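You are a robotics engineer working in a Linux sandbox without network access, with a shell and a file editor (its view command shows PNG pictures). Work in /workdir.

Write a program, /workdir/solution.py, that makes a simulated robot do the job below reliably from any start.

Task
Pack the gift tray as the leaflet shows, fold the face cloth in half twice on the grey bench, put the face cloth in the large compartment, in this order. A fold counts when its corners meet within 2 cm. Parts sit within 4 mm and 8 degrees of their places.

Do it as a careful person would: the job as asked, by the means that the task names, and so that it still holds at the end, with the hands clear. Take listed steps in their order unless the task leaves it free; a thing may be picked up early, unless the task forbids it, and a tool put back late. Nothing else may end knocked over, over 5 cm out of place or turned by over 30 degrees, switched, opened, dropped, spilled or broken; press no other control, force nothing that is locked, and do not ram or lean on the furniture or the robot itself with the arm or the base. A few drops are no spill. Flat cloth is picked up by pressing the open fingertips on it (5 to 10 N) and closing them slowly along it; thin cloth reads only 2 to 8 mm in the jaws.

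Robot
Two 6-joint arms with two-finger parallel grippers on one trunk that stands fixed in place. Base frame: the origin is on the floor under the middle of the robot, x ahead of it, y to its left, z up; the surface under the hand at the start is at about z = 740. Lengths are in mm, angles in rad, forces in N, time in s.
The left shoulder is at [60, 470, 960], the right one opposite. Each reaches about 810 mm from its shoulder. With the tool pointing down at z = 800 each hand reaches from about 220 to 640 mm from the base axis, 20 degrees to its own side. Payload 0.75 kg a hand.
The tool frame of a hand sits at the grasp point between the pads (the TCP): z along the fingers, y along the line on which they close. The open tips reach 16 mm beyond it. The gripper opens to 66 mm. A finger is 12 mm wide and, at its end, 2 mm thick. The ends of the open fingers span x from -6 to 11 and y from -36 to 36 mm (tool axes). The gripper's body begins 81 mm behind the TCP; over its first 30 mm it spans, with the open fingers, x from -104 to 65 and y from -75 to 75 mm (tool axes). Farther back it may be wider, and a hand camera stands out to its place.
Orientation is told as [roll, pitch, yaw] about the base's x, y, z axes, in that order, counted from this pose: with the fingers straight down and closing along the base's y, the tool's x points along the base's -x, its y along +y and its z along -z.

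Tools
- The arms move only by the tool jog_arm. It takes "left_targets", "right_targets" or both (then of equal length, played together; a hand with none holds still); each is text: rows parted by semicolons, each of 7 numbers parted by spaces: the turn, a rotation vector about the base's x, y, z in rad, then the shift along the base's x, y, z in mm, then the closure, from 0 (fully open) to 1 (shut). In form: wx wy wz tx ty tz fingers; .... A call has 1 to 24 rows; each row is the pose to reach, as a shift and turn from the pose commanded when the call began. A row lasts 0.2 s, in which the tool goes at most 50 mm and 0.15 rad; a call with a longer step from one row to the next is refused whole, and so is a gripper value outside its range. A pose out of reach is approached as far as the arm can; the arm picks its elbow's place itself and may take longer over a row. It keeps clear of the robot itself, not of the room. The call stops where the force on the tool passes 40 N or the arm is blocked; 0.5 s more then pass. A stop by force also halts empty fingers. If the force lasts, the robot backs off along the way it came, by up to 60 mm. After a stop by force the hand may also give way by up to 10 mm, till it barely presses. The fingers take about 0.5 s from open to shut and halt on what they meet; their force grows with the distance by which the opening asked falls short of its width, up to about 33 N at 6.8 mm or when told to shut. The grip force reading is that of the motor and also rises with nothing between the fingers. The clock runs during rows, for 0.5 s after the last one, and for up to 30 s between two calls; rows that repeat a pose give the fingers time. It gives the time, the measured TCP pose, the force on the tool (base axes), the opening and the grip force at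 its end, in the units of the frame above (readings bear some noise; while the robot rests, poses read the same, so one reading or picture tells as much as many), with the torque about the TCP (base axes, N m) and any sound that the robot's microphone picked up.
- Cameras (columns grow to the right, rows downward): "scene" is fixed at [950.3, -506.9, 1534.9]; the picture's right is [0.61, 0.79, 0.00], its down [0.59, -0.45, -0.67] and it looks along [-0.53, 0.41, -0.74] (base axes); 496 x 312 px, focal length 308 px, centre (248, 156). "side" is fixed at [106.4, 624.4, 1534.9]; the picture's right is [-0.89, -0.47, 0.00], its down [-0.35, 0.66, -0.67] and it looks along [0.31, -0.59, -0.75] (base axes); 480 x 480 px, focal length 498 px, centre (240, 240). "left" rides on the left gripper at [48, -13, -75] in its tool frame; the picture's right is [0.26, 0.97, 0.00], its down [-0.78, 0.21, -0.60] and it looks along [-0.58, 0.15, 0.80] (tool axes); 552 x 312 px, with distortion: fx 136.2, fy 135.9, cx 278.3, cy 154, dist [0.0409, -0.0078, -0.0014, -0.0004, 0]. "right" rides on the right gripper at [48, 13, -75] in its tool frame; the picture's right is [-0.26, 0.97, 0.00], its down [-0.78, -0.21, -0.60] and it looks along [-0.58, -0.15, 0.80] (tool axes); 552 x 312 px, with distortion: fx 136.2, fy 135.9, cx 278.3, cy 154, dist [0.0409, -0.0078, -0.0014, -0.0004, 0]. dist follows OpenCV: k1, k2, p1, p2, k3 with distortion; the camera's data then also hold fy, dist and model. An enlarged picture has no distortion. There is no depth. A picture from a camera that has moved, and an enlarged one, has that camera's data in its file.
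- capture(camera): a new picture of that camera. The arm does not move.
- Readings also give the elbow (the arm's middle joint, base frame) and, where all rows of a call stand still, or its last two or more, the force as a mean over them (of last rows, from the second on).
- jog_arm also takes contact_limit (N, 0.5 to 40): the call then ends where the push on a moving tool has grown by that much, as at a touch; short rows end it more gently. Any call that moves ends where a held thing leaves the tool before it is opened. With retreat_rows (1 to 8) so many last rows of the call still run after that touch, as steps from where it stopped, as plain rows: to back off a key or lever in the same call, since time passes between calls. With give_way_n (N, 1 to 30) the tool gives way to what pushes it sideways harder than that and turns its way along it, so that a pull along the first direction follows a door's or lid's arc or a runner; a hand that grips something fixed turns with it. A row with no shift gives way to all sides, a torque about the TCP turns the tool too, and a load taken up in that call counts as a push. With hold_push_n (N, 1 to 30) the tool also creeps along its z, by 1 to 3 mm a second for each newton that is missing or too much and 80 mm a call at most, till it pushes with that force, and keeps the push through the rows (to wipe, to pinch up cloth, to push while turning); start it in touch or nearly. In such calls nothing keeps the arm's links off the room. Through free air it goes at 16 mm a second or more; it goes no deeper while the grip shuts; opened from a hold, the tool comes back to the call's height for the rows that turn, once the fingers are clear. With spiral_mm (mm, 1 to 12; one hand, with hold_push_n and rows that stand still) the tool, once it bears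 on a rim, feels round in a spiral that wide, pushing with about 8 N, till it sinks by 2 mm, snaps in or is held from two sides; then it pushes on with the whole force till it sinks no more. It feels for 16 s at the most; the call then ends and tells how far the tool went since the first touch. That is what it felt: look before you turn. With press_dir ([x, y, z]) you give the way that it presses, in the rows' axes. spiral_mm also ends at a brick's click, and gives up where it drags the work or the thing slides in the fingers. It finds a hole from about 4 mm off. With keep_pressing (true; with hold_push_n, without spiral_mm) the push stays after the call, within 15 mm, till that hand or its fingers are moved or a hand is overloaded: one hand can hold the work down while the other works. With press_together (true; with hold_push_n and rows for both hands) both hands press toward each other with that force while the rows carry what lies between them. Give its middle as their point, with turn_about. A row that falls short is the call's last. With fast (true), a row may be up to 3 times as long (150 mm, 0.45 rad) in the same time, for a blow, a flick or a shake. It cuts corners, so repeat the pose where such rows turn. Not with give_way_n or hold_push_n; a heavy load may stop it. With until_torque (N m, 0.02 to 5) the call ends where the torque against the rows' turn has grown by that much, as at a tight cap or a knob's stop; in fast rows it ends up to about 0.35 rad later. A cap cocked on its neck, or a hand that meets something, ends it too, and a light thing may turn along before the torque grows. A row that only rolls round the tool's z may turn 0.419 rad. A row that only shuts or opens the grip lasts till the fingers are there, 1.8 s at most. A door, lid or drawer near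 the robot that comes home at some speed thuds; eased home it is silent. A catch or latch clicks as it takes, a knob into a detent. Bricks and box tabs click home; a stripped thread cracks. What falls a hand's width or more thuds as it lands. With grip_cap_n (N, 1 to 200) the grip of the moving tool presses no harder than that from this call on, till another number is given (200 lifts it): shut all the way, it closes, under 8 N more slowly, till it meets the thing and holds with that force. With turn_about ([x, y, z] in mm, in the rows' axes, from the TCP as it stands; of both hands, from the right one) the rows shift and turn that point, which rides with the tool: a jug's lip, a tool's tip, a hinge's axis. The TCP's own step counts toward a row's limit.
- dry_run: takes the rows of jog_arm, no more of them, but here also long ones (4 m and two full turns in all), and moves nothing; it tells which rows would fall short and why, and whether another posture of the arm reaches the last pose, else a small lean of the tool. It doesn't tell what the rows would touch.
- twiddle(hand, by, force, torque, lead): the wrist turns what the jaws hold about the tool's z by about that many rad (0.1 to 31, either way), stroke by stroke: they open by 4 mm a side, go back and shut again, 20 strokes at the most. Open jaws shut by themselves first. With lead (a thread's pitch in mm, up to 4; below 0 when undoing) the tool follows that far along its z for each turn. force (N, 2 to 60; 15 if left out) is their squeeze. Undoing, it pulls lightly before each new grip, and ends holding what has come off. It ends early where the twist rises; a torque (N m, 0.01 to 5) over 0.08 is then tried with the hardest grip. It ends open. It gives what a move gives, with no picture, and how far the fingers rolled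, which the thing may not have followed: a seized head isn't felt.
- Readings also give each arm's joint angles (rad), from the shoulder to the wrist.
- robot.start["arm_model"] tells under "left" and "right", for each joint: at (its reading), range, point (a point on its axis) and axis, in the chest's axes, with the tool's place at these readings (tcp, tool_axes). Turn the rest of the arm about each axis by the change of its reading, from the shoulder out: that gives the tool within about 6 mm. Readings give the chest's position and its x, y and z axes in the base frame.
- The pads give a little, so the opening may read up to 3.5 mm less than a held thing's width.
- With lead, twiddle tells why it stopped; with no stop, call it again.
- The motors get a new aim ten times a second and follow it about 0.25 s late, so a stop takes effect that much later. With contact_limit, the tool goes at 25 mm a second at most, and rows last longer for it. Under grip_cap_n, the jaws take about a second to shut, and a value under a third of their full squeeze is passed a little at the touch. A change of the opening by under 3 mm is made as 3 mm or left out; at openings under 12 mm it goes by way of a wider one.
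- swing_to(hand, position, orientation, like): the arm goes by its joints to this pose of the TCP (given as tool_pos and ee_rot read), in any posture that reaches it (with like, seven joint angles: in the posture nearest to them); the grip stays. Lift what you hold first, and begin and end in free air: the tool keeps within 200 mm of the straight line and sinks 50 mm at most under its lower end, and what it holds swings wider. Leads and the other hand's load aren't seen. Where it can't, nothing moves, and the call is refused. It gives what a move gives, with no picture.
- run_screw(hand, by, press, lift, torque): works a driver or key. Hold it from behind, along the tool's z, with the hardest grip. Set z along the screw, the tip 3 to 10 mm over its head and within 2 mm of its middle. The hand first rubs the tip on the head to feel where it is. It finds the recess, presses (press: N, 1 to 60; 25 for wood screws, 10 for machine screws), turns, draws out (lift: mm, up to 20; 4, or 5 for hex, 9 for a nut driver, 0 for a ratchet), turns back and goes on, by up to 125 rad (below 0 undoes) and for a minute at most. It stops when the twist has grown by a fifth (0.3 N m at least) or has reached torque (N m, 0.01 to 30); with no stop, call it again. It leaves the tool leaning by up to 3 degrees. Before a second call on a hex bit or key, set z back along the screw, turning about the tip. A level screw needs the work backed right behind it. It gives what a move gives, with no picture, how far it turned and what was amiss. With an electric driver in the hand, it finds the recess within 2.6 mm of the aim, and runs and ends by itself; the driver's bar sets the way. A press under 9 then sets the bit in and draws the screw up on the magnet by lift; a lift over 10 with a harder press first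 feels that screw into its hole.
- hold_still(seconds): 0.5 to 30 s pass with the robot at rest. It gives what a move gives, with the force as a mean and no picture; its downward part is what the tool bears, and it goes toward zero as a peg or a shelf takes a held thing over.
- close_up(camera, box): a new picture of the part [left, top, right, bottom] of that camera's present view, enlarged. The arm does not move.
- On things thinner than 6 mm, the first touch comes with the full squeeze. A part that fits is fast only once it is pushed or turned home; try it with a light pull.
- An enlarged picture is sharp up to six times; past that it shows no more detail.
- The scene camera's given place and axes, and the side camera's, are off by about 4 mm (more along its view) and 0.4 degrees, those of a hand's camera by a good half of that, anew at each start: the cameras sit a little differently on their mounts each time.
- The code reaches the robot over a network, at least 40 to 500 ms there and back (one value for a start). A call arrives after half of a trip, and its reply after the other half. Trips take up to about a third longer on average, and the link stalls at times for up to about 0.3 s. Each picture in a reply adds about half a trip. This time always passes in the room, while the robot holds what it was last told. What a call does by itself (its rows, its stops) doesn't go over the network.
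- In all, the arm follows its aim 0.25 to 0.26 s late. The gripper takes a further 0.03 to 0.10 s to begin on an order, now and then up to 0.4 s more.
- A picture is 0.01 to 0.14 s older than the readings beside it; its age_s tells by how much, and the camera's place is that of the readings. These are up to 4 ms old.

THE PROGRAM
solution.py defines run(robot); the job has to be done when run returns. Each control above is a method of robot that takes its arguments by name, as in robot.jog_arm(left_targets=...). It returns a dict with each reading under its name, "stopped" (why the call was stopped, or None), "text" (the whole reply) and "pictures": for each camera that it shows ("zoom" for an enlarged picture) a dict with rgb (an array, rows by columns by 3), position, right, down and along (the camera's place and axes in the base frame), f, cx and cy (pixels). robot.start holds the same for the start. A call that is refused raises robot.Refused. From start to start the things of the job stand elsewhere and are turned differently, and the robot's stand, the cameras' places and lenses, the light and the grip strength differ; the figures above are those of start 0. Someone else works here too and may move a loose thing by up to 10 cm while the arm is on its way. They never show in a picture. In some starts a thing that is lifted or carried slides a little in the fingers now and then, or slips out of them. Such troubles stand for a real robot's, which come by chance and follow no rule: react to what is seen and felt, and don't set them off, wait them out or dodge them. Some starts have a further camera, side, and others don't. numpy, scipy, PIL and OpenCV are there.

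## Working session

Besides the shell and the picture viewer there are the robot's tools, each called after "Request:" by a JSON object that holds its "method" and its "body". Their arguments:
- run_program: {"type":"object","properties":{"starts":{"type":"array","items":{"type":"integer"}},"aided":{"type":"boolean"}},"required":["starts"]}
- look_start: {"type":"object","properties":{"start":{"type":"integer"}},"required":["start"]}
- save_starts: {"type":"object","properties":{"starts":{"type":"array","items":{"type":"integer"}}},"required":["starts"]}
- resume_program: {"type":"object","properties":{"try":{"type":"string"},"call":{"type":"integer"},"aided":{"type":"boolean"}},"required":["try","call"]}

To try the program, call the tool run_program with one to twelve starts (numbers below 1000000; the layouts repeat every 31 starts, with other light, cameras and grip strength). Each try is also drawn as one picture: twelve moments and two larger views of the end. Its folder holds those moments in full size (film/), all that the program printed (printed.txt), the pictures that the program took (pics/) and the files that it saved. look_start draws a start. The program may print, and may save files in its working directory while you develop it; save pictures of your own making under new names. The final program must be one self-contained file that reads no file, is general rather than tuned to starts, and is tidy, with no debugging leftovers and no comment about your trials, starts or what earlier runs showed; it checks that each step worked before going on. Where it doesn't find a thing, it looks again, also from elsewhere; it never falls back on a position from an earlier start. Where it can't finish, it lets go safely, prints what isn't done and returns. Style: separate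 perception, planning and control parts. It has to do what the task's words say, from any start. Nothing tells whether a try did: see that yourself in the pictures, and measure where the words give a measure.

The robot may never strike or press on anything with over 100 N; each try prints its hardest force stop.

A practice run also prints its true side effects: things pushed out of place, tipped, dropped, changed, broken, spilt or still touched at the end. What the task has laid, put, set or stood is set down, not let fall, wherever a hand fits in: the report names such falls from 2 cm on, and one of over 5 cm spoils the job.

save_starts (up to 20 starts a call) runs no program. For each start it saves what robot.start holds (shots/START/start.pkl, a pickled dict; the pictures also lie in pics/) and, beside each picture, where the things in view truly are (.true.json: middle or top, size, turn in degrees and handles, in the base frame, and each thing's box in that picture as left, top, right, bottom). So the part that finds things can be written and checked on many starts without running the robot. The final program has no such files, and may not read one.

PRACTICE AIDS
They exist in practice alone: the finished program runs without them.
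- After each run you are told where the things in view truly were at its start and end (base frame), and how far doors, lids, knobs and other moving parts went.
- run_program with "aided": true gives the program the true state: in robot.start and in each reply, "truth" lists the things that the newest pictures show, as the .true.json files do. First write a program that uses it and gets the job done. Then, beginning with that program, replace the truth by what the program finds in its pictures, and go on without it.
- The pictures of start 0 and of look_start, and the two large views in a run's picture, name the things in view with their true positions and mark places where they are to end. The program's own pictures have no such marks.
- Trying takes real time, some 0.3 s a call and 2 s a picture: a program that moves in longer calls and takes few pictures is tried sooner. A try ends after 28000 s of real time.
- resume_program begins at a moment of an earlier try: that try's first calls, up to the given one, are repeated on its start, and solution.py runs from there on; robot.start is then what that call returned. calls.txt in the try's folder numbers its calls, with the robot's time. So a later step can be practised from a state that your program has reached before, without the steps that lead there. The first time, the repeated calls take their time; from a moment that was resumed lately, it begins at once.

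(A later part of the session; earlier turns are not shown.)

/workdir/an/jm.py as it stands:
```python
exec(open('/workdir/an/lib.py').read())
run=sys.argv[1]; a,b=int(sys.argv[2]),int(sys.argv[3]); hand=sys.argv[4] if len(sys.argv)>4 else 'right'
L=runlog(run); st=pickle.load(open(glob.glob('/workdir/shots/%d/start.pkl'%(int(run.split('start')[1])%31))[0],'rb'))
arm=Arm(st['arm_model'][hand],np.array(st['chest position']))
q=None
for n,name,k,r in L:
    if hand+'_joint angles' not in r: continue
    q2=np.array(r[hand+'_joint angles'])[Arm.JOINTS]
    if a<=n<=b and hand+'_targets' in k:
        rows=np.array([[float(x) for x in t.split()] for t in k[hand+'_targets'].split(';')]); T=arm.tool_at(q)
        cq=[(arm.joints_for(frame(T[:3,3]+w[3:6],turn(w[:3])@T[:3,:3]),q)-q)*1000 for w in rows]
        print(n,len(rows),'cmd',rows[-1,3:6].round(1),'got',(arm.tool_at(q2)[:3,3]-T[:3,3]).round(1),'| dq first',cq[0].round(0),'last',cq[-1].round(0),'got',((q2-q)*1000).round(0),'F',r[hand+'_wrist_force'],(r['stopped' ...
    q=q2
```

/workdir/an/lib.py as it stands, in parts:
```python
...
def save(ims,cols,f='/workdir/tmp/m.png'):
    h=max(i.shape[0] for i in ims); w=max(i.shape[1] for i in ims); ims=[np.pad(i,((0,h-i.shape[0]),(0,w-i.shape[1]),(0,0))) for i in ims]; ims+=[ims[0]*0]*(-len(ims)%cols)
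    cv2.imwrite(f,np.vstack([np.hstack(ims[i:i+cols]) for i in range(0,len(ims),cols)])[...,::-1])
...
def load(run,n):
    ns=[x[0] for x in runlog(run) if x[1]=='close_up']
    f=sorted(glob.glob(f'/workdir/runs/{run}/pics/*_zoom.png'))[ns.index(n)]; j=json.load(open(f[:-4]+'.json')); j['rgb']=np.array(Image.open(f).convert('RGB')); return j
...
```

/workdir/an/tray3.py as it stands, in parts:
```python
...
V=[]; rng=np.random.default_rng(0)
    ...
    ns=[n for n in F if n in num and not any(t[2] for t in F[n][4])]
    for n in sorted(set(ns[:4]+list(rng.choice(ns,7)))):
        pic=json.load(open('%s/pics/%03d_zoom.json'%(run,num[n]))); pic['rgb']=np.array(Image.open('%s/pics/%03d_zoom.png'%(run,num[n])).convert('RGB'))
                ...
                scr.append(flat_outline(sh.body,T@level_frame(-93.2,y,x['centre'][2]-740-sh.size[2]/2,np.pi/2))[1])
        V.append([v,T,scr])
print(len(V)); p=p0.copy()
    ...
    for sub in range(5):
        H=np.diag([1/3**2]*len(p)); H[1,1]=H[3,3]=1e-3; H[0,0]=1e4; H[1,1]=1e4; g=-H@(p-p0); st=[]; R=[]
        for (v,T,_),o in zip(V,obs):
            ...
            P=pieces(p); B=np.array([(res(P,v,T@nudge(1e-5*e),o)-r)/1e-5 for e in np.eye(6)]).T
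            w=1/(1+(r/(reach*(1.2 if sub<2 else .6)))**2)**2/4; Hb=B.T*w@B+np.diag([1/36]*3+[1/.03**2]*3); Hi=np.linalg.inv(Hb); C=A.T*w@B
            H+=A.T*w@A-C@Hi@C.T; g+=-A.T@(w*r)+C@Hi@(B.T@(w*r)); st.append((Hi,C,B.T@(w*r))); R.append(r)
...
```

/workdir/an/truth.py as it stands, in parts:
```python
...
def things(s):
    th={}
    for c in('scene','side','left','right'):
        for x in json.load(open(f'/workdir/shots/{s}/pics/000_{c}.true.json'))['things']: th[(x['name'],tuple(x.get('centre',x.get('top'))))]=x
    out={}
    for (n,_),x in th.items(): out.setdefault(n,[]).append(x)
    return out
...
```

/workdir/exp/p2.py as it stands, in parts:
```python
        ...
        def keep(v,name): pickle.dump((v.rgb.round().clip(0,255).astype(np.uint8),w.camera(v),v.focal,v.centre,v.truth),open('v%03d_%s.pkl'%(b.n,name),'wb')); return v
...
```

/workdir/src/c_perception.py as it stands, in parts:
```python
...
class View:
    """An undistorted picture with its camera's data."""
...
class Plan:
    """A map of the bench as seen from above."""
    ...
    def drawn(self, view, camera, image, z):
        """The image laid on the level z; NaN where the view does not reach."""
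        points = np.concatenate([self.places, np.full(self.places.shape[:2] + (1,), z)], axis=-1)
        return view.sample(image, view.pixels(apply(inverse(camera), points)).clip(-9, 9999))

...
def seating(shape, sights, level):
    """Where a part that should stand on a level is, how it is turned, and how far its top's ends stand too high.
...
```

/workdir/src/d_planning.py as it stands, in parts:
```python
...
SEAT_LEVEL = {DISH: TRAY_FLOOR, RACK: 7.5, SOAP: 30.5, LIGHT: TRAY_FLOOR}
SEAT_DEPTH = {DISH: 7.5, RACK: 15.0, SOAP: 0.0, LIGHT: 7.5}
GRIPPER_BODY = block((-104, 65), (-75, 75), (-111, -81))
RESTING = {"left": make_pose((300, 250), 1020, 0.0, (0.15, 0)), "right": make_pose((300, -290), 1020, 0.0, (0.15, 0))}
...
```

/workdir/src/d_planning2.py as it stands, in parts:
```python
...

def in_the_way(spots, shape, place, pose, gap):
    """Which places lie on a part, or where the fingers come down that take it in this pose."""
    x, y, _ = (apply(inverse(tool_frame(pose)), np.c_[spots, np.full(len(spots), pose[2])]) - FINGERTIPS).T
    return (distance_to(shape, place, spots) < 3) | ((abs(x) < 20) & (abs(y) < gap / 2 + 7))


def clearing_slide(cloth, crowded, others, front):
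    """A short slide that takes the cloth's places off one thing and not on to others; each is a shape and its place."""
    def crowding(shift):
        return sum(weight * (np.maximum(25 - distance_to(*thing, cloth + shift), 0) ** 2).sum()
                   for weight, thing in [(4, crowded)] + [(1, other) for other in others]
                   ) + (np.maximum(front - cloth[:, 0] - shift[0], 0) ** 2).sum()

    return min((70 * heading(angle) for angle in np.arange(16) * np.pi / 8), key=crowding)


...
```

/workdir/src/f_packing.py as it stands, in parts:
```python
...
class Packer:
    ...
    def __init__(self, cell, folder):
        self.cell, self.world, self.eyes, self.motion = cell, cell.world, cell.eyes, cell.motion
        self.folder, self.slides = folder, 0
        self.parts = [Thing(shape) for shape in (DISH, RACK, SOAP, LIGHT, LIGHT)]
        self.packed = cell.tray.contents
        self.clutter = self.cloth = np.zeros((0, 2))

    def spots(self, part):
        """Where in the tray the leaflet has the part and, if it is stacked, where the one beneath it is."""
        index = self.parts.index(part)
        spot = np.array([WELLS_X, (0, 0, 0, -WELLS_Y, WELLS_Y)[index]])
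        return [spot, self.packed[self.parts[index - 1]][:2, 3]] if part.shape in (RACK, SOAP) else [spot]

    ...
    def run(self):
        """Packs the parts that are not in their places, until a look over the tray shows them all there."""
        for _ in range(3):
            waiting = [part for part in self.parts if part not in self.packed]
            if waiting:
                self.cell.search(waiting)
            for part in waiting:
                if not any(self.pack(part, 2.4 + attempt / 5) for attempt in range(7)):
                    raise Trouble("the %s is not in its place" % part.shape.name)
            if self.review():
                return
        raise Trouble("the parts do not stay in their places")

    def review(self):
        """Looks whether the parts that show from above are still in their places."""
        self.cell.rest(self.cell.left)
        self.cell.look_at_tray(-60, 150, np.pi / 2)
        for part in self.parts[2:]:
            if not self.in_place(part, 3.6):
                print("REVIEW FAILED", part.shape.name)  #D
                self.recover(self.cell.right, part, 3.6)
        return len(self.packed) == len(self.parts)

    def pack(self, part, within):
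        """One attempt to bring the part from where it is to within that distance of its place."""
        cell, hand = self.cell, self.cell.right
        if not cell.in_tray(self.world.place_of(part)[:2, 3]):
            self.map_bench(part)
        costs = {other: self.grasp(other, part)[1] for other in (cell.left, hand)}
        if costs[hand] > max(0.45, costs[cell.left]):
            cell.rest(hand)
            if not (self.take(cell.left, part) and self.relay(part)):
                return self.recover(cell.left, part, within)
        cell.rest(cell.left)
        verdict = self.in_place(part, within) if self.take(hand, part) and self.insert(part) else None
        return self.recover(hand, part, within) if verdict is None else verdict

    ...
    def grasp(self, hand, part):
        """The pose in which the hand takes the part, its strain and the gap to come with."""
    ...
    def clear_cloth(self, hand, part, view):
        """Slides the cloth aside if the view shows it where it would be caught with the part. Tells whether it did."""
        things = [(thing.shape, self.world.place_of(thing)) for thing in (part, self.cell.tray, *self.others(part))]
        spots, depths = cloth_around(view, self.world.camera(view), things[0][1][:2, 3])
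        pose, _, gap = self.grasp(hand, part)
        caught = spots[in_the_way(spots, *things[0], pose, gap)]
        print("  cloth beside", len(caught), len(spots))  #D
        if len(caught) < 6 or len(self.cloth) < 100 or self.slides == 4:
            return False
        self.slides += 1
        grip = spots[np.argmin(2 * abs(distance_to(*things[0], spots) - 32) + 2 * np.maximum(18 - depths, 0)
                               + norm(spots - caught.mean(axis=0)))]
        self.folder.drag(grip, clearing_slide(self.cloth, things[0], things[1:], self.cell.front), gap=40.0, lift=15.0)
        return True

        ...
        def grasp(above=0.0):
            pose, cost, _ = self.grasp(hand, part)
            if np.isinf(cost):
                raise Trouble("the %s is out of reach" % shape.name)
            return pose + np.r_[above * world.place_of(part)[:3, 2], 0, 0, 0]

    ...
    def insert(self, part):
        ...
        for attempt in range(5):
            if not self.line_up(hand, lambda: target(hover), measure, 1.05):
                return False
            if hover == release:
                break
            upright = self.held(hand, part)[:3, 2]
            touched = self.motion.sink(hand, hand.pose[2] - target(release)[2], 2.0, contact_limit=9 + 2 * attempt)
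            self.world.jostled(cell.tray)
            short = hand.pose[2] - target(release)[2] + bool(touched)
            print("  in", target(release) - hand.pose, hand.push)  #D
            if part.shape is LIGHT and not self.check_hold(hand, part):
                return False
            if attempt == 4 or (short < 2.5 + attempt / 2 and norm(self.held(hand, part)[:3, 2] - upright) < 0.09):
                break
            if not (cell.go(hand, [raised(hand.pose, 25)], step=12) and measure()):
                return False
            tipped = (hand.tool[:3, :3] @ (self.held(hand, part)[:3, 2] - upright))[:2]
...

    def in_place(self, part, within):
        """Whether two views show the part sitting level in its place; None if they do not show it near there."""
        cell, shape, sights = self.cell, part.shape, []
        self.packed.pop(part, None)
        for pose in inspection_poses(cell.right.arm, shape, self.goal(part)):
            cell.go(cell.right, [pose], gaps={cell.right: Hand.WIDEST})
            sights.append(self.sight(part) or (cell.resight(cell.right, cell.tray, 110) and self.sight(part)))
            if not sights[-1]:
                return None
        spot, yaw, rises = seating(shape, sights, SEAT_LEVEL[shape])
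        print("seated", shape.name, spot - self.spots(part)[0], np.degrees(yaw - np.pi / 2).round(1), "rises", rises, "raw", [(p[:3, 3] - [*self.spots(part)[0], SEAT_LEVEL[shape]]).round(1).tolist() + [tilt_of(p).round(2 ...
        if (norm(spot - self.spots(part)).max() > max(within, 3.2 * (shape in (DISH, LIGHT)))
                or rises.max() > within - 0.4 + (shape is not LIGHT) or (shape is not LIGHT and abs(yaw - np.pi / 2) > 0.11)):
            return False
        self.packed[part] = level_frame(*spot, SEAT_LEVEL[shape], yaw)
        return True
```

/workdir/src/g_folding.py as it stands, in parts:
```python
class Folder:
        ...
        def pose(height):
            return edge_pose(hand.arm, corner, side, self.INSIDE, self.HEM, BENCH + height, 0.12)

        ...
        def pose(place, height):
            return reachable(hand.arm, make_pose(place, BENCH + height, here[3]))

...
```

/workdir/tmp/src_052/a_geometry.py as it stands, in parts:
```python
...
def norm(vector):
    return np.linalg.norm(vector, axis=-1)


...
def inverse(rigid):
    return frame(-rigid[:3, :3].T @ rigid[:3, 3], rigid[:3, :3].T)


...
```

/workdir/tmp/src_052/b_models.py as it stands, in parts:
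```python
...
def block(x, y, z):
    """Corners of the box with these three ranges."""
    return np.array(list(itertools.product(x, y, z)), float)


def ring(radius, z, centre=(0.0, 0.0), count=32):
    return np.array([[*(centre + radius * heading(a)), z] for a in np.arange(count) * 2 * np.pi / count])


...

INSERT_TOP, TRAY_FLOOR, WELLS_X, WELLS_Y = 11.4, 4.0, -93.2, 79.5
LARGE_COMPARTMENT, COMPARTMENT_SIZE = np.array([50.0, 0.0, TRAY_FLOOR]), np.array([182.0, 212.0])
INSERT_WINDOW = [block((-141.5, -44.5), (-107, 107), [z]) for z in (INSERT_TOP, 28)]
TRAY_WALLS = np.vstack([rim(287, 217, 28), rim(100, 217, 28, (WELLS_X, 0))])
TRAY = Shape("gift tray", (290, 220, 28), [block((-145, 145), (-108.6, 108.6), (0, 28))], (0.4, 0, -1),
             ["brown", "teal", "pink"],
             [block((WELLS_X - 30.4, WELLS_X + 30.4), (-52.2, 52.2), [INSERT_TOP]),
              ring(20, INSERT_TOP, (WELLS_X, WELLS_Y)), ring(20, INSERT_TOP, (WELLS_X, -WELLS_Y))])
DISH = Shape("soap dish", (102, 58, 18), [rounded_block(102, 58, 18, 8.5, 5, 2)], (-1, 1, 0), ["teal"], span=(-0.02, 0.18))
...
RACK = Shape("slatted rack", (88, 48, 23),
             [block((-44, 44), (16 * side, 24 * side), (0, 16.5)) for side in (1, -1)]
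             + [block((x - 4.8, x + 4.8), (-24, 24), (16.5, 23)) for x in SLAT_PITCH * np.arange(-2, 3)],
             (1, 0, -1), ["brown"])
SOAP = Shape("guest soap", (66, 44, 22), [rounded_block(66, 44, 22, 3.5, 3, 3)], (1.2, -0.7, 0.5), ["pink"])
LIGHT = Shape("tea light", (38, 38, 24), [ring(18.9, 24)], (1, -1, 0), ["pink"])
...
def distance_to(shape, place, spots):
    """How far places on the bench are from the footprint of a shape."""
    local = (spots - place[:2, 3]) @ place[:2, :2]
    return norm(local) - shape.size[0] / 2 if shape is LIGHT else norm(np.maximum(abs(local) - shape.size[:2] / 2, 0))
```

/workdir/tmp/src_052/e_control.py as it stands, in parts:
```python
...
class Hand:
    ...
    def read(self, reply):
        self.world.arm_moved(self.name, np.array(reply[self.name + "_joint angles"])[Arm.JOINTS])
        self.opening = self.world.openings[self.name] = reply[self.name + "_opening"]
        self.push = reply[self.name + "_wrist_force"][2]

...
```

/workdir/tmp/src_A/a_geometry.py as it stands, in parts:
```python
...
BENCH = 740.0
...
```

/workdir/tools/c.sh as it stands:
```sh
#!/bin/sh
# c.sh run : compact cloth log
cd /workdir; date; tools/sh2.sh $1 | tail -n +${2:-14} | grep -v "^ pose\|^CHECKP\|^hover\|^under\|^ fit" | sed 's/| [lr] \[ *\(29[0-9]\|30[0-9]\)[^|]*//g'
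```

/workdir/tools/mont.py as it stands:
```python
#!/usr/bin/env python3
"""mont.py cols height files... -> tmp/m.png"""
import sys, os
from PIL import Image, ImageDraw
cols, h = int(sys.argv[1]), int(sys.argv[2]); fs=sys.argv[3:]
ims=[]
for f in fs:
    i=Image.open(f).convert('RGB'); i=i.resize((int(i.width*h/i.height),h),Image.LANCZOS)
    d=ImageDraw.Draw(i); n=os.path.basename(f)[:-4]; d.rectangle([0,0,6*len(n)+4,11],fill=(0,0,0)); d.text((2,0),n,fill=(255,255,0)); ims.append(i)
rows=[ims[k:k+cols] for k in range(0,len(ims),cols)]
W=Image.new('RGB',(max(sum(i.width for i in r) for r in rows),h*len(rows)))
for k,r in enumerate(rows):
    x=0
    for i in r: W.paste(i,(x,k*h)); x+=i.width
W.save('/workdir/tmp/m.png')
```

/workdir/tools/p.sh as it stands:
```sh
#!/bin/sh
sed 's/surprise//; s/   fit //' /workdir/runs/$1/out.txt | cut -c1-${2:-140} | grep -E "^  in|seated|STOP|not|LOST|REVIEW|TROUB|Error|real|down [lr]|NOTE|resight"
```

View /workdir/tmp/m.png

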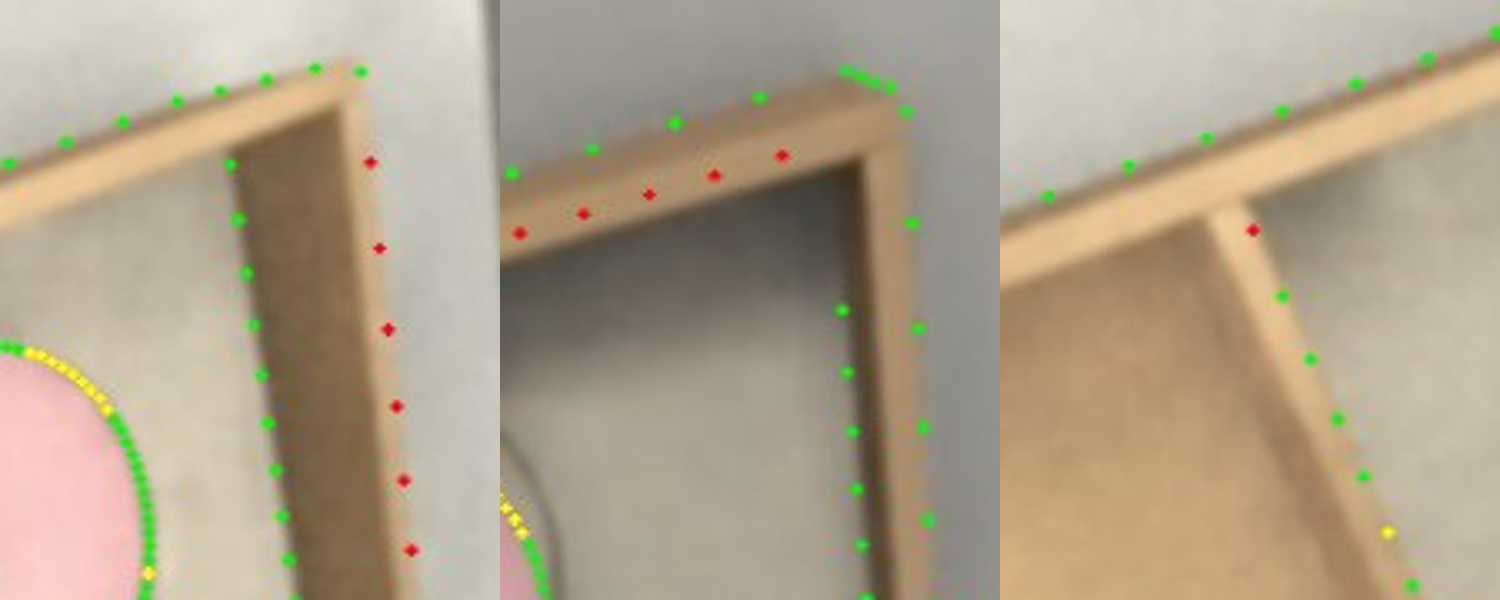

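```bash
cd /workdir && sed -i "s/^names=/TRAY.contrast=np.array(eval(sys.argv[1])); TRAY.span=eval(sys.argv[2])\nnames=/; s/^p0=.*/p0=np.array([-145,145,109.6,28,-141.8,-44.5,107,11.4,30.4,52.2,20,-93.2,79.5])/" an/tray3.py && (for c in "1,0,-1 -9,9" "1,0,-1 0,.36"; do echo $c; python3 an/tray3.py $c | tail -2 | head -1; done > tmp/a.txt & for c in ".8,0,-1 -9,9" ".8,0,-1 -9,.42"; do echo $c; python3 an/tray3.py $c | tail -2 | head -1; done > tmp/b.txt; wait; cat tmp/a.txt tmp/b.txt)
```

```text
1,0,-1 -9,9
xn=-145.00 xf=145.00 yo=109.58 h=27.80 xin=-141.56 xdiv=-45.41 yin=106.74 zi=13.09 cx=30.28 cy=51.98 r=20.02 wx=-93.29 wy=79.13 med 0.18 in 0.953
1,0,-1 0,.36
xn=-145.00 xf=145.00 yo=109.60 h=26.61 xin=-141.63 xdiv=-45.38 yin=106.70 zi=11.08 cx=30.27 cy=51.98 r=20.01 wx=-93.39 wy=79.13 med 0.17 in 0.971
.8,0,-1 -9,9
xn=-145.00 xf=145.00 yo=108.80 h=28.61 xin=-141.51 xdiv=-45.72 yin=106.22 zi=14.27 cx=30.17 cy=51.83 r=19.92 wx=-93.44 wy=78.81 med 0.18 in 0.952
.8,0,-1 -9,.42
xn=-145.00 xf=145.00 yo=109.61 h=26.73 xin=-141.59 xdiv=-45.45 yin=106.66 zi=11.60 cx=30.25 cy=51.95 r=20.00 wx=-93.37 wy=79.09 med 0.17 in 0.970
```

```bash
cd /workdir && python3 - <<'E'
s=open('an/tray3.py').read()
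s=s.replace("for n in sorted(set(ns[:4]+list(rng.choice(ns,7)))):","""L=open(run+'/out.txt').read().split('\\n'); prs=[]; last=[]
    for l in L:
        if l.startswith('   fit n'): last.append(int(l.split()[1][1:]))
        if l.startswith('seated'):
            u=sorted(set(last))[-2:]
            if all(n in ns and len(F[n][4])==2 for n in u) and sum(p[0]==l[7:14] for p in prs)<2: prs.append((l[7:14],u))
    for n in [n for p in prs for n in p[1]]:""")
s=s.replace("V.append([v,T,scr])","V.append([v,T,scr]); X.append((run[10:],F[n][4][0],n,tr))").replace("V=[];","V=[]; X=[];")
s=s.replace("H=np.diag([1/3**2]*len(p)); H[1,1]=H[3,3]=1e-3;","H=np.diag([1e4]*len(p));").replace("[1/.03**2]*3","[1/.004**2]*3")
s=s.replace("[-145,145,109.6,28,-141.8,-44.5,107,11.4,30.4,52.2,20,-93.2,79.5]","[-145,145,109.6,27,-141.6,-45.4,106.7,11.5,30.3,52,20,-93.4,79.2]")
s+='''
exec(open('src/d_planning.py').read()); import collections; O=collections.defaultdict(list)
for k in range(0,len(V),2):
    sh={s.name:s for s in(DISH,RACK,SOAP,LIGHT)}[X[k][1][0]]
    si=[(inverse(V[j][1])[:3,3],inverse(V[j][1])@X[j][1][1]) for j in(k,k+1)]
    spot,yaw,r=seating(sh,si,SEAT_LEVEL[sh]); O[sh.name].append('%s:%s'%(X[k][0][4:],'%.1f'%r[0] if sh is LIGHT else '%.1f/%.1f'%tuple(r)))
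for k,v in O.items(): print(k,*v)
'''
open('an/tray4.py','w').write(s)
E
python3 an/tray4.py 1,0,-1 0,.36 | tail -6
```

```text
xn=-144.99 xf=145.00 yo=109.60 h=27.00 xin=-141.60 xdiv=-45.40 yin=106.70 zi=11.50 cx=30.30 cy=52.00 r=20.00 wx=-93.40 wy=79.20 med 0.18 in 0.974
[0.01 0.01 0.01 0.01 0.01 0.01 0.01 0.01 0.01 0.01 0.01 0.01 0.01]
soap dish 10:3.6/1.6 10:0.1/-0.4 19:0.5/-0.5 21:-1.6/-0.7 22:2.0/0.8 24:1.7/-0.3 25:-0.4/-2.4 26:1.6/0.4 27:1.1/-0.7 28:2.1/2.1 29:1.2/0.4 30:1.0/-0.6
slatted rack 10:0.2/0.6 19:0.5/0.8 19:0.6/0.9 21:2.6/4.2 21:0.5/1.0 22:0.4/1.1 24:0.6/0.7 24:0.1/0.4 25:0.4/0.6 26:0.7/1.0 27:0.4/0.6 27:0.1/0.3 28:3.5/-0.6 29:0.8/0.7 30:0.4/0.7
guest soap 10:1.3/1.5 10:1.1/1.1 19:1.4/1.4 19:2.5/2.6 21:2.1/1.0 21:1.9/0.9 22:0.9/1.1 24:1.0/1.0 24:1.0/1.0 25:1.1/1.1 25:1.6/1.9 26:1.6/1.5 26:2.9/3.0 27:1.2/1.2 27:1.2/1.7 28:1.2/1.3 28:0.5/0.6 29:0.8/1.0 30:1.0/1.1
tea light 10:-0.9 10:-1.1 19:-1.3 19:-0.8 21:0.1 21:-0.2 22:0.1 22:-0.9 24:-1.1 24:-0.9 25:-2.1 25:-2.5 26:0.2 26:-0.3 27:-1.4 27:-1.0 28:-1.3 28:-1.3 29:0.3 29:0.5 30:0.1 30:0.3
```

```bash
cd /workdir && tools/p.sh 053_start10 130 | head -8; python3 an/jm.py 053_start10 42 49 right | cut -c1-170; grep -E "fit n(41|43|45|47|50|52) " runs/053_start10/out.txt | cut -c1-130;  tools/p.sh 053_start9 130 | head -30
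```

```text
  down right soap dish [-0.42  0.06  1.59  0.    0.    0.  ]
  in [ 0.66  0.25 -0.45  0.01  0.01 -0.  ] 11.0
seated soap dish [-2.62 -0.43] -0.8 rises [3.98 1.85] raw [[-2.2, -0.6, 1.4, np.float64(0.04)], [-2.7, -1.4, 3.2, np.float64(0.04)
  down right soap dish [-1.09 -1.67  0.35 -0.   -0.02  0.01]
  in [-0.9   0.45 -0.85  0.   -0.01  0.  ] 4.9
seated soap dish [-0.21 -1.31] -0.4 rises [0.88 0.17] raw [[-0.3, -0.8, -1.4, np.float64(0.04)], [0.0, -1.5, 0.8, np.float64(0.01)
  down left slatted rack [ 0.29  0.53 -0.07 -0.   -0.   -0.  ]
  down right slatted rack [-0.22 -1.05  0.92 -0.   -0.   -0.  ]
42 4 cmd [-0.8 -1.3 -1.7] got [-0.8 -3.1 -2. ] | dq first [ 33. -49. -23. -47.  38.  41.] last [ -1.   2.   7.  -5. -12.   5.] got [ -6.   2.   9.  -7. -13.   0.] F [1.5,
44 4 cmd [-0.2  1.7  0.4] got [-1.   2.6  0.5] | dq first [ 34. -51. -25. -40.  40.  36.] last [ 2. -3.  4. 10. -7. -5.] got [ 6. -4.  5. 11. -8. -3.] F [2.1, 0.5, 2.7] 
46 2 cmd [-0.1  0.1 -9. ] got [ 0.1 -0.8 -8.4] | dq first [  0.  15.   0.   2. -16.  -2.] last [  0.  30.   2.   5. -32.  -5.] got [ -2.  28.   2.   1. -30.   3.] F [2.7,
47 3 cmd [0. 0. 0.] got [-0.9  0.5 -1.1] | dq first [0. 0. 0. 0. 0. 0.] last [0. 0. 0. 0. 0. 0.] got [ -2.   3.   2.  16.  -4. -20.] F [1.4, 1.1, 4.0] 
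48 5 cmd [ 7.3 -1.5 82.8] got [ 1.7 -4.6 70.6] | dq first [ -0. -79. -19. -19.  66.  18.] last [  -6. -251.  -51.  -39.  271.   36.] got [  -9. -218.  -40.  -38.  261.   
49 1 cmd [-12.3   6.6   6.3] got [-6.6  6.3 10.6] | dq first [  92.  -69.   67. -123.  -53.  157.] last [  92.  -69.   67. -123.  -53.  157.] got [  79.  -71.   50. -114.
   fit n41 right [' dish'] q=[0.87] surprise 0 err [-0.3  2.2  1.1]
   fit n41 right [' dish', ' tray'] q=[0.88 0.99] surprise 0 err [-0.5  2.2  1.2] err [-2.1  5.1  0. ]
   fit n43 right [' dish'] q=[0.88] surprise 0 err [-1.3  2.   1. ]
   fit n43 right [' dish', ' tray'] q=[0.88 0.99] surprise 0 err [-1.   2.1  1.1] err [-2.1  5.   0. ]
   fit n45 right [' dish'] q=[0.86] surprise 0 err [-0.9  2.5  1.7]
   fit n45 right [' dish', ' tray'] q=[0.87 0.99] surprise 0 err [-1.2  2.4  1.7] err [-2.2  4.9  0. ]
   fit n50 right [' dish', ' tray'] q=[0.88 1.  ] surprise 2 err [-0.9  1.3 -1.6] err [-0.8  5.4  0. ]
   fit n52 right [' dish', ' tray'] q=[0.99 0.86] surprise 8 err [-0.   1.7  0.1] err [ 0.4  4.6 -0. ]
LOST soap dish [543.57 -28.05 831.46   0.82   0.25   0.25] 59.8
LOST soap dish [551.94 -17.9  818.54   0.82   0.29   0.29] 60.5
  down left soap dish [ 0.34  0.03  1.59  0.   -0.   -0.  ]
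LOST soap dish [476.13 -74.26 817.54   0.86  -0.01   0.01] 59.8
LOST soap dish [ 524.84 -100.52  822.31    0.75    0.06    0.05] 59.8
  down right soap dish [ 1.71  1.9  -0.4   0.01  0.01  0.  ]
  tray not seen
  resight None
  tray not seen
  resight None
  tray not seen
  resight None
  tray not seen
  resight None
  tray not seen
  resight None
  tray not seen
  resight None
STOP 176 stopped in row 8 (right hand): the force on the tool changed by as much as was asked; the commanded pose now lies on the 
  in [-0.29  2.8  -8.29  0.01 -0.01  0.  ] 5.4
  in: tipped [-0.01  0.  ] [0. 0.]
  tray not seen
  resight None
  tray not seen
  resight None
  tray not seen
  resight None
  tray not seen
  resight None
  tray not seen
```

```bash
cd /workdir && grep -E "cloth beside|dragged|pinched|shut|^relay" runs/053_start9/out.txt | head -14 | cut -c1-200 | sed 's/  */ /g'; python3 - <<'E'
import re
L=open('runs/053_start9/out.txt').read().split('\n'); ns=[]
for k,l in enumerate(L):
    if 'cloth beside' in l: ns.append(int([x for x in L[:k] if x.startswith('   fit n')][-1].split()[1][1:]))
import glob,os
os.system('python3 tools/mont.py 3 270 '+' '.join(sorted(glob.glob('runs/053_start9/f%03d_*'%n))[-1] for n in ns[:6]))
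E
```

```text
 cloth beside 91 2145
pinched n33 t55 [[522, 15, 743], [414, -34, 743], [501, -177, 743], [602, 4, 745]] 0.35 796.0 | r [475.5 -29. 754.8] o6.5 Fz6
dragged n34 t57 [[538, 9, 743], [427, -66, 760], [479, -173, 743], [625, -6, 744]] 0.37 794.0 | r [542.2 -26. 768.2] o6.1 Fz1
 cloth beside 8 1869
pinched n56 t97 [[540, 13, 743], [417, -74, 757], [476, -172, 743], [627, -7, 744]] 0.41 789.0 | r [482.8 -18.7 744.9] o9.9 Fz11
dragged n57 t99 [[570, 12, 743], [466, -58, 743], [475, -152, 743], [664, -32, 743]] 0.36 791.0 | r [551.4 -13.7 761.9] o9.5 Fz2
 cloth beside 5 2844
 shut [-0.2 -0.27 1.86 0. -0.01 -0. ] 57.1
relay [343.75 -70. 740. ] [-1.65 2.49 -2.73 0. -0. 0.01]
 cloth beside 102 2877
pinched n101 t167 [[459, -19, 743], [385, -169, 744], [482, -222, 743], [652, -18, 744]] 0.6 787.0 | r [409.5 -73.3 742.8] o4.4 Fz15
dragged n102 t169 [[464, -18, 743], [397, -160, 749], [488, -225, 743], [656, -19, 744]] 0.54 789.0 | r [476.9 -74.2 758.3] o4.1 Fz1
 cloth beside 14 2074
pinched n123 t204 [[463, -16, 743], [416, -161, 759], [492, -226, 743], [656, -19, 744]] 0.55 782.0 | r [ 458.6 -100.3 748.5] o5.8 Fz12
```

View /workdir/tmp/m.png

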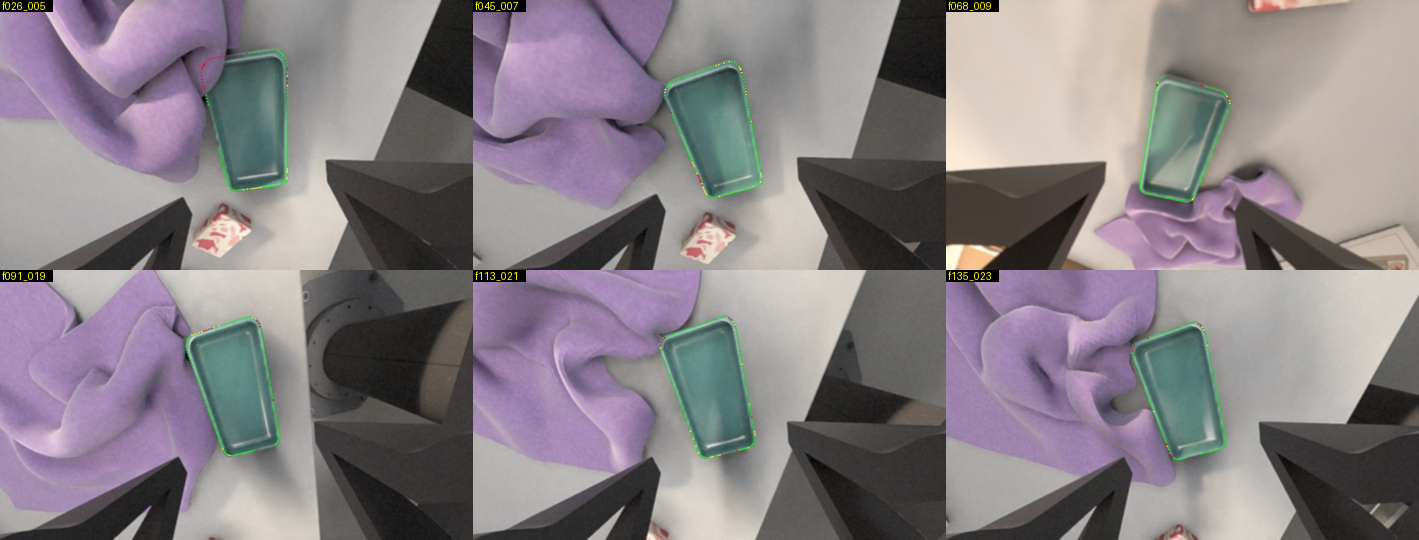

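```bash
cd /workdir && cat > tools/ed.py <<'E'
A,B,P,P2,D,D2,E,F,G,Z=['/workdir/src/%s.py'%n for n in 'a_geometry b_models c_perception c_perception2 d_planning d_planning2 e_control f_packing g_folding z_main'.split()]
def sub(f,a,b):
    s=open(f).read(); assert s.count(a)==1,(f,a,s.count(a)); open(f,'w').write(s.replace(a,b))
def between(f,a,b,new):
    s=open(f).read(); i=s.index(a); j=s.index(b,i) if b else len(s); open(f,'w').write(s[:i]+new+s[j:])
E
PYTHONPATH=tools python3 - <<'E'
from ed import *
sub(B,"= 11.4, 4.0, -93.2, 79.5","= 11.5, 4.0, -93.4, 79.3")
sub(B,"block((-141.5, -44.5), (-107, 107), [z]) for z in (INSERT_TOP, 28)]","block((-141.6, -45.4), (-106.7, 106.7), [z]) for z in (INSERT_TOP, 27)]")
sub(B,"[block((-145, 145), (-108.6, 108.6), (0, 28))], (0.4, 0, -1),","[block((-145, 145), (-109.6, 109.6), (0, 27))], (1, 0, -1),")
sub(B,"(WELLS_X - 30.4, WELLS_X + 30.4), (-52.2, 52.2)","(WELLS_X - 30.3, WELLS_X + 30.3), (-52, 52)")
sub(B,"ring(20, INSERT_TOP, (WELLS_X, -WELLS_Y))])","ring(20, INSERT_TOP, (WELLS_X, -WELLS_Y))], span=(0, 0.36))")
sub(D,"GRIPPER_BODY =","RISE_LIMIT = {DISH: 2.4, RACK: 4.5, SOAP: 4.5, LIGHT: 1.2}\nGRIPPER_BODY =")
sub(F,'''        if (norm(spot - self.spots(part)).max() > max(within, 3.2 * (shape in (DISH, LIGHT)))
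                or rises.max() > within - 0.4 + (shape is not LIGHT) or (shape is not LIGHT and abs(yaw - np.pi / 2) > 0.11)):
''','''        if (norm(spot - self.spots(part)).max() > slack + (2.4 if shape in (RACK, SOAP) else 3.0)
                or rises.max() > slack + RISE_LIMIT[shape] or (shape is not LIGHT and abs(yaw - np.pi / 2) > 0.11)):
''')
s=open(F).read()
for a,b in (("def in_place(self, part, within)","def in_place(self, part, slack)"),("self.in_place(part, within)","self.in_place(part, slack)"),("self.in_place(part, 3.6)","self.in_place(part, 1.2)"),
  ("part, 3.6)","part, 1.2)"),("2.4 + attempt / 5","attempt / 5"),("def pack(self, part, within)","def pack(self, part, slack)"),("part, within)","part, slack)"),
  ("from where it is to within that distance of its place.","from where it is to its place; slack widens the limits that it must keep."),
  ("+ bool(touched)","+ bool(touched or hand.push > 10)"),
  ("in_the_way(spots, *things[0], pose, gap)","in_the_way(spots, *things[0], pose, gap, 12 if crowded else 3)"),
  ("self.slides == 4:","self.slides == 6:"),("self.slides += 1","self.slides, self.crowded = self.slides + 1, part"),
  ("        pose, _, gap = self.grasp(hand, part)\n        caught","        pose, _, gap = self.grasp(hand, part)\n        crowded = self.crowded is part\n        caught"),
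  ("self.folder, self.slides = folder, 0","self.folder, self.slides, self.crowded = folder, 0, None"),("lift=15.0","lift=30.0")):
    assert a in s,a; s=s.replace(a,b)
open(F,'w').write(s)
sub(D2,"def in_the_way(spots, shape, place, pose, gap):","def in_the_way(spots, shape, place, pose, gap, margin):")
sub(D2,"(distance_to(shape, place, spots) < 3) | ((abs(x) < 20) & (abs(y) < gap / 2 + 7))","(distance_to(shape, place, spots) < margin) | ((abs(x) < 17 + margin) & (abs(y) < gap / 2 + 4 + margin))")
sub(D2,"Which places lie on a part, or where the fingers come down that take it in this pose.","Which places lie within a margin of a part, or of where the fingers come down that take it in this pose.")
sub(D2,"min((70 * heading","min((90 * heading")
E
grep -n "slack\|within" src/f_packing.py | cut -c1-140; for s in 10 12 13 17 19 20 25 30; do echo == $s; tools/c.sh 052_start$s | grep -E "^(STATE1|pinched|arc|open|free|STATE2|END)" | awk '/STATE1/{f=1} f' | cut -c1-150 | grep -v "^STATE2\|^free\|^END" | head -6; tools/c.sh 052_start$s | grep ^END | cut -c1-100; done
```

```text
194:    def pack(self, part, slack):
195:        """One attempt to bring the part from where it is to its place; slack widens the limits that it must keep."""
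203:                return self.recover(cell.left, part, slack)
205:        verdict = self.in_place(part, slack) if self.take(hand, part) and self.insert(part) else None
206:        return self.recover(hand, part, slack) if verdict is None else verdict
208:    def recover(self, hand, part, slack):
223:                return bool(near and hand is cell.right and self.in_place(part, slack))
267:    def line_up(self, hand, target, measure, within):
274:            if attempt and size < within * (0.9 + attempt / 8):
439:    def in_place(self, part, slack):
450:        if (norm(spot - self.spots(part)).max() > slack + (2.4 if shape in (RACK, SOAP) else 3.0)
451:                or rises.max() > slack + RISE_LIMIT[shape] or (shape is not LIGHT and abs(yaw - np.pi / 2) > 0.11)):
== 10
STATE1 n310 t421 [[399, 72, 743], [367, -201, 743], [376, -194, 754], [394, 73, 753]] 0.5 758.0 | r [324.9 -59.1 986.4] o65.7 Fz-3
pinched n322 t438 [[398, 64, 743], [358, -212, 743], [372, -206, 758], [393, 64, 753]] 0.5 770.0 
arc n323 t442 [[398, 59, 743], [353, -88, 856], [386, -35, 874], [393, 60, 753]] 0.2 882.0 | r [317. -44.9 854.5] o6.9 Fz-1
arc n325 t445 [399, 59, 743] rel [[-5, 1, 10], [-32, -62, 38], [-9, -6, 40]] 0.2 796.0 SPREAD 70 | r [323.2 32.3 762.1] o6.9 Fz2
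open n327 t448 [399, 59, 743] rel [[-5, 1, 10], [-3, 3, 18], [-11, -9, 30]] 0.2 786.0 SPREAD 14 | r [327.1 46.7 766.9] o29.7 Fz1
END n362 t503 [546, -286, 747] rel [[-5, 2, 6], [-3, 3, 12], [-5, -13, 25]] 0.2 779.0 SPREAD 16
== 12
STATE1 n318 t433 [[449, 77, 744], [426, -195, 743], [428, -185, 750], [446, 82, 753]] 0.5 769.0 | r [376.3 -49.9 991.8] o65.6 Fz-5
pinched n329 t449 [[448, 71, 744], [418, -203, 743], [435, -194, 751], [445, 76, 753]] 0.4 770.0 | r [ 366.4 -172.9 744.9] o7.6 Fz7
arc n330 t452 [[448, 68, 744], [398, -78, 841], [445, -37, 870], [446, 72, 753]] 0.2 880.0 | r [367.1 -37.3 850.3] o6.8 Fz-1
arc n332 t455 [448, 68, 744] rel [[-2, 5, 9], [-25, -55, 25], [3, -9, 44]] 0.2 801.0 SPREAD 64 | r [375. 46.9 765.5] o6.8 Fz3
open n333 t457 [448, 68, 744] rel [[-2, 5, 9], [6, 7, 22], [-8, -2, 35]] 0.2 790.0 SPREAD 17 | r [374.9 58.6 770.5] o29.6 Fz1
END n364 t507 [594, -398, 747] rel [[-2, 8, 6], [7, 9, 11], [-1, -3, 22]] 0.2 778.0 SPREAD 14 
== 13
STATE1 n388 t553 [[390, 76, 743], [370, -196, 744], [379, -187, 754], [383, 81, 753]] 0.5 758.0 | r [328.9 -57.2 989.8] o66.0 Fz-4
pinched n400 t571 [[389, 66, 743], [362, -209, 743], [377, -200, 757], [381, 71, 753]] 0.4 769.0 | r [ 315.6 -180.9 744.5] o6.5 Fz9
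arc n401 t575 [[389, 66, 743], [358, -79, 858], [388, -34, 870], [381, 71, 753]] 0.2 881.0 | r [324. -41.3 853.6] o6.5 Fz-0
arc n403 t578 [389, 66, 743] rel [[-8, 5, 10], [-5, -1, 39], [-29, -46, 45]] 0.2 792.0 SPREAD 55 | r [325.3 40.2 762.6] o6.5 Fz4
open n405 t581 [387, 67, 743] rel [[-8, 5, 10], [1, 9, 17], [-5, 1, 28]] 0.2 788.0 SPREAD 10 | r [331.2 52.8 767.9] o29.5 Fz2
END n436 t639 [543, -340, 747] rel [[-7, 4, 6], [2, 7, 10], [0, -6, 19]] 0.2 777.0 SPREAD 13
== 17
STATE1 n379 t546 [[464, 63, 744], [425, -207, 743], [420, -190, 767], [457, 54, 751]] 0.5 768.0 | r [391. -64. 985.6] o66.0 Fz-5
pinched n389 t562 [[461, 57, 744], [418, -216, 743], [418, -206, 761], [455, 49, 750]] 0.4 769.0 | r [ 365.9 -181.2 744.2] o7.7 Fz9
arc n390 t566 [[462, 54, 744], [415, -94, 845], [435, -22, 858], [455, 46, 750]] 0.2 879.0 | r [381.2 -50.9 852.2] o7.0 Fz-0
arc n392 t568 [463, 54, 744] rel [[-7, -8, 7], [-13, -8, 28], [-25, -54, 43]] 0.2 802.0 SPREAD 60 | r [392.1 29.4 767.5] o7.0 Fz3
open n393 t570 [462, 54, 743] rel [[-6, -8, 6], [-11, -3, 19], [-7, -14, 28]] 0.2 794.0 SPREAD 16 | r [393.8 40. 768.5] o30.2 Fz1
END n423 t626 [595, -288, 748] rel [[-6, -2, 6], [-13, -1, 15], [-3, -15, 25]] 0.2 785.0 SPREAD 17 
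== 19
STATE1 n413 t567 [[379, 72, 744], [354, -200, 743], [349, -189, 749], [377, 79, 753]] 0.5 776.0 | r [311.1 -60. 988.7] o65.8 Fz-4
pinched n423 t579 [[375, 66, 744], [353, -208, 743], [364, -195, 758], [373, 72, 753]] 0.4 770.0 
arc n424 t583 [[375, 66, 744], [337, -84, 854], [368, -13, 857], [373, 72, 753]] 0.3 876.0 | r [312.2 -42.8 852.3] o7.0 Fz0
arc n426 t586 [375, 69, 744] rel [[-2, 6, 9], [-8, 4, 25], [-27, -30, 54]] 0.2 798.0 SPREAD 44 | r [312.5 43.3 764.7] o7.0 Fz3
open n428 t589 [377, 69, 743] rel [[-2, 6, 8], [-7, 9, 14], [0, -16, 19]] 0.2 790.0 SPREAD 26 | r [316.9 55.9 768.5] o29.6 Fz1
END n458 t646 [528, -335, 747] rel [[-2, 5, 9], [-7, 5, 15], [4, -20, 19]] 0.2 783.0 SPREAD 27 
== 20
STATE1 n386 t521 [[380, 92, 743], [379, -182, 743], [392, -174, 750], [388, 88, 754]] 0.5 763.0 | r [320.1 -37.7 988.4] o65.6 Fz-4
pinched n396 t532 [[380, 82, 743], [363, -194, 746], [391, -190, 757], [388, 78, 753]] 0.4 763.0 | r [ 318.8 -169.8 745.1] o6.8 Fz3
arc n397 t535 [[380, 81, 743], [340, -71, 837], [391, -41, 867], [389, 77, 753]] 0.2 874.0 | r [318.4 -33.3 849.9] o4.6 Fz-1
arc n399 t538 [380, 81, 743] rel [[10, -4, 10], [-52, -49, 42], [9, -21, 44]] 0.2 789.0 SPREAD 77 | r [318.3 57.3 763.7] o4.6 Fz3
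open n401 t541 [383, 81, 743] rel [[11, -3, 7], [14, 6, 14], [-40, -54, 43]] 0.2 794.0 SPREAD 81 | r [322.3 71.5 768.4] o30.1 Fz0
END n436 t597 [532, -331, 747] rel [[7, -6, 6], [8, 5, 12], [-9, -12, 20]] 0.2 791.0 SPREAD 24 
== 25
STATE1 n327 t564 [[404, 177, 744], [392, -99, 743], [397, -85, 760], [403, 173, 755]] 0.5 760.0 | r [332.9 18.7 990.6] o65.9 Fz-5
pinched n338 t584 [[404, 167, 744], [383, -111, 743], [393, -102, 755], [403, 163, 755]] 0.5 769.0 | r [334.5 -81.2 745. ] o7.6 Fz1
arc n339 t587 [[405, 162, 744], [371, 12, 843], [399, 57, 868], [404, 159, 755]] 0.2 875.0 | r [335.2 53.6 848.2] o7.3 Fz0
arc n341 t591 [405, 162, 745] rel [[-1, -3, 10], [-23, -62, 31], [-7, -12, 53]] 0.2 798.0 SPREAD 66 | r [340.9 135.8 767.6] o7.3 Fz3
open n342 t594 [405, 162, 745] rel [[-1, -3, 10], [1, 11, 33], [-4, -1, 42]] 0.2 799.0 SPREAD 14 | r [342.7 147.6 770.9] o30.2 Fz2
END n375 t658 [542, -189, 747] rel [[0, 1, 6], [1, 16, 12], [1, 3, 19]] 0.2 776.0 SPREAD 16
== 30
STATE1 n292 t547 [[466, 58, 744], [424, -214, 743], [422, -197, 752], [462, 66, 753]] 0.5 775.0 | r [390.5 -72.1 988.3] o65.8 Fz-6
pinched n302 t568 [[465, 50, 744], [410, -222, 743], [424, -209, 757], [461, 56, 753]] 0.4 764.0 | r [ 378.8 -192. 747. ] o8.0 Fz14
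arc n303 t572 [[465, 49, 744], [423, -73, 861], [437, -48, 864], [461, 56, 753]] 0.3 866.0 | r [388.3 -53.7 851.1] o7.0 Fz-1
arc n305 t576 [462, 53, 744] rel [[-5, 6, 9], [-29, -16, 34], [-20, 1, 40]] 0.2 788.0 SPREAD 33 | r [396.3 34.6 765.7] o7.2 Fz3
open n306 t578 [461, 53, 744] rel [[-4, 7, 9], [-10, 14, 21], [-24, -4, 28]] 0.2 787.0 SPREAD 24 | r [397.2 46. 768.1] o30.2 Fz1
END n336 t638 [601, -284, 748] rel [[-3, 3, 5], [-5, 8, 11], [-21, -11, 21]] 0.2 786.0 SPREAD 25
```

```bash
cd /workdir && cat > an/st2.py <<'E'
import sys,glob,pickle,re,numpy as np
from PIL import Image,ImageDraw
exec(''.join(open(f).read() for f in sorted(glob.glob('src/[abc]_*.py'))))
tag,which=sys.argv[1],int(sys.argv[2]); ims=[]
for run in sys.argv[3:]:
    ns=[int(m) for m in re.findall(r'^%s +n(\d+)'%tag,open('runs/%s/out.txt'%run).read(),re.M)]
    if not ns: continue
    f=[f for f in sorted(glob.glob('runs/%s/v*.pkl'%run)) if int(f.split('/v')[1][:3])<=ns[which]][-1]
    rgb,cam,fo,ce,tr=pickle.load(open(f,'rb')); C=np.array([x for x in tr if x['name']=='face cloth'][0]['own_corners'])
    v=View.__new__(View); v.focal,v.centre=fo,ce
    mid=C.mean(0)[:2]+([-62,-62] if tag=='STATE2' else [-62,0]); R=105 if tag=='STATE2' else 170; plan=Plan(mid-R,mid+R,2*R/350)
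    im=np.nan_to_num(plan.drawn(v,cam,rgb,BENCH+18))[:350,:350]; im=np.ascontiguousarray((255*(im/255).clip(0,1)**.9).astype(np.uint8))
    for p,c in zip(C,((255,0,0),(0,255,0),(0,0,255),(255,255,0))): cv2.circle(im,tuple(int(a) for a in (p[:2]-plan.low)/plan.cell),2,c,-1)
    i=Image.fromarray(im.transpose(1,0,2)[::-1,::-1].copy()); ImageDraw.Draw(i).text((4,335),run,fill=(0,0,0)); ims.append(i)
M=Image.new('RGB',(350*4,350*((len(ims)+3)//4)))
for k,i in enumerate(ims): M.paste(i,(350*(k%4),350*(k//4)))
M.save('tmp/m.png')
E
python3 an/st2.py STATE2 0 052_start{16,19,20,30,10,12,13,17}
```

```text
(no output)
```

View /workdir/tmp/m.png

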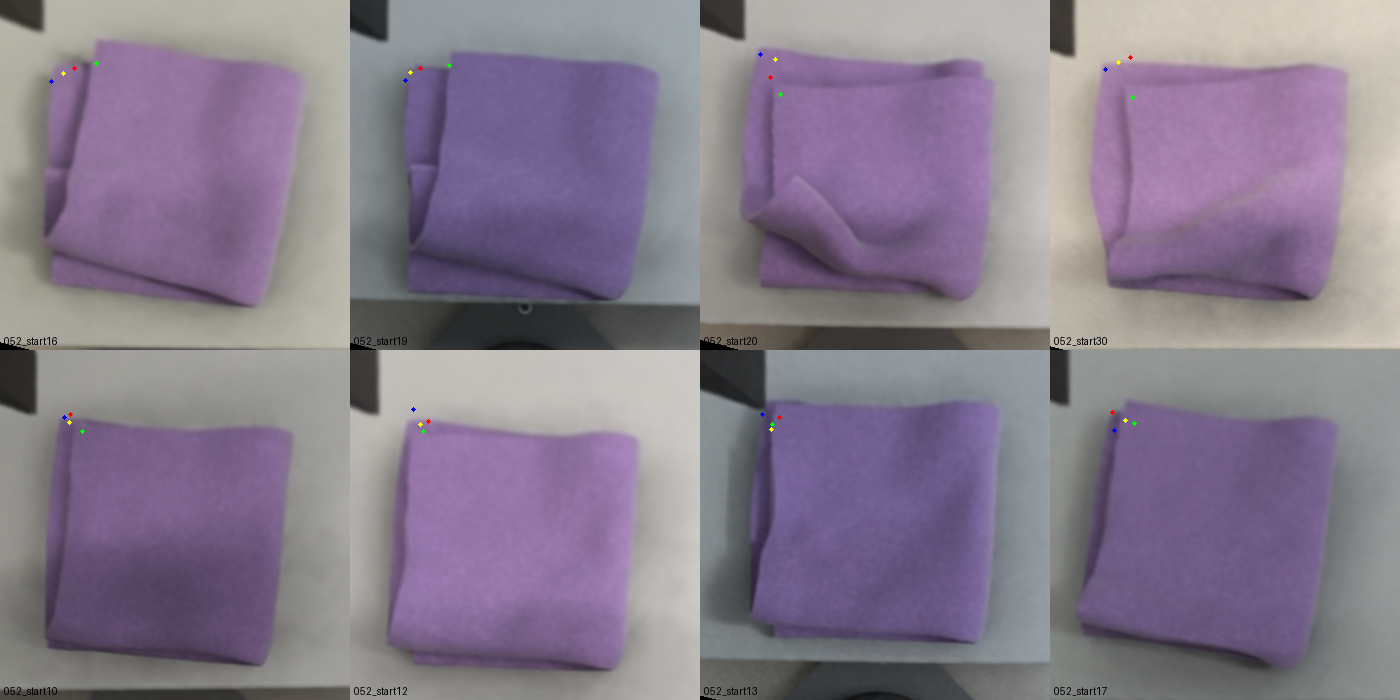

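```bash
cd /workdir && python3 an/st2.py STATE1 0 052_start{16,19,20,30,10,12,13,17}
```

```text
(no output)
```

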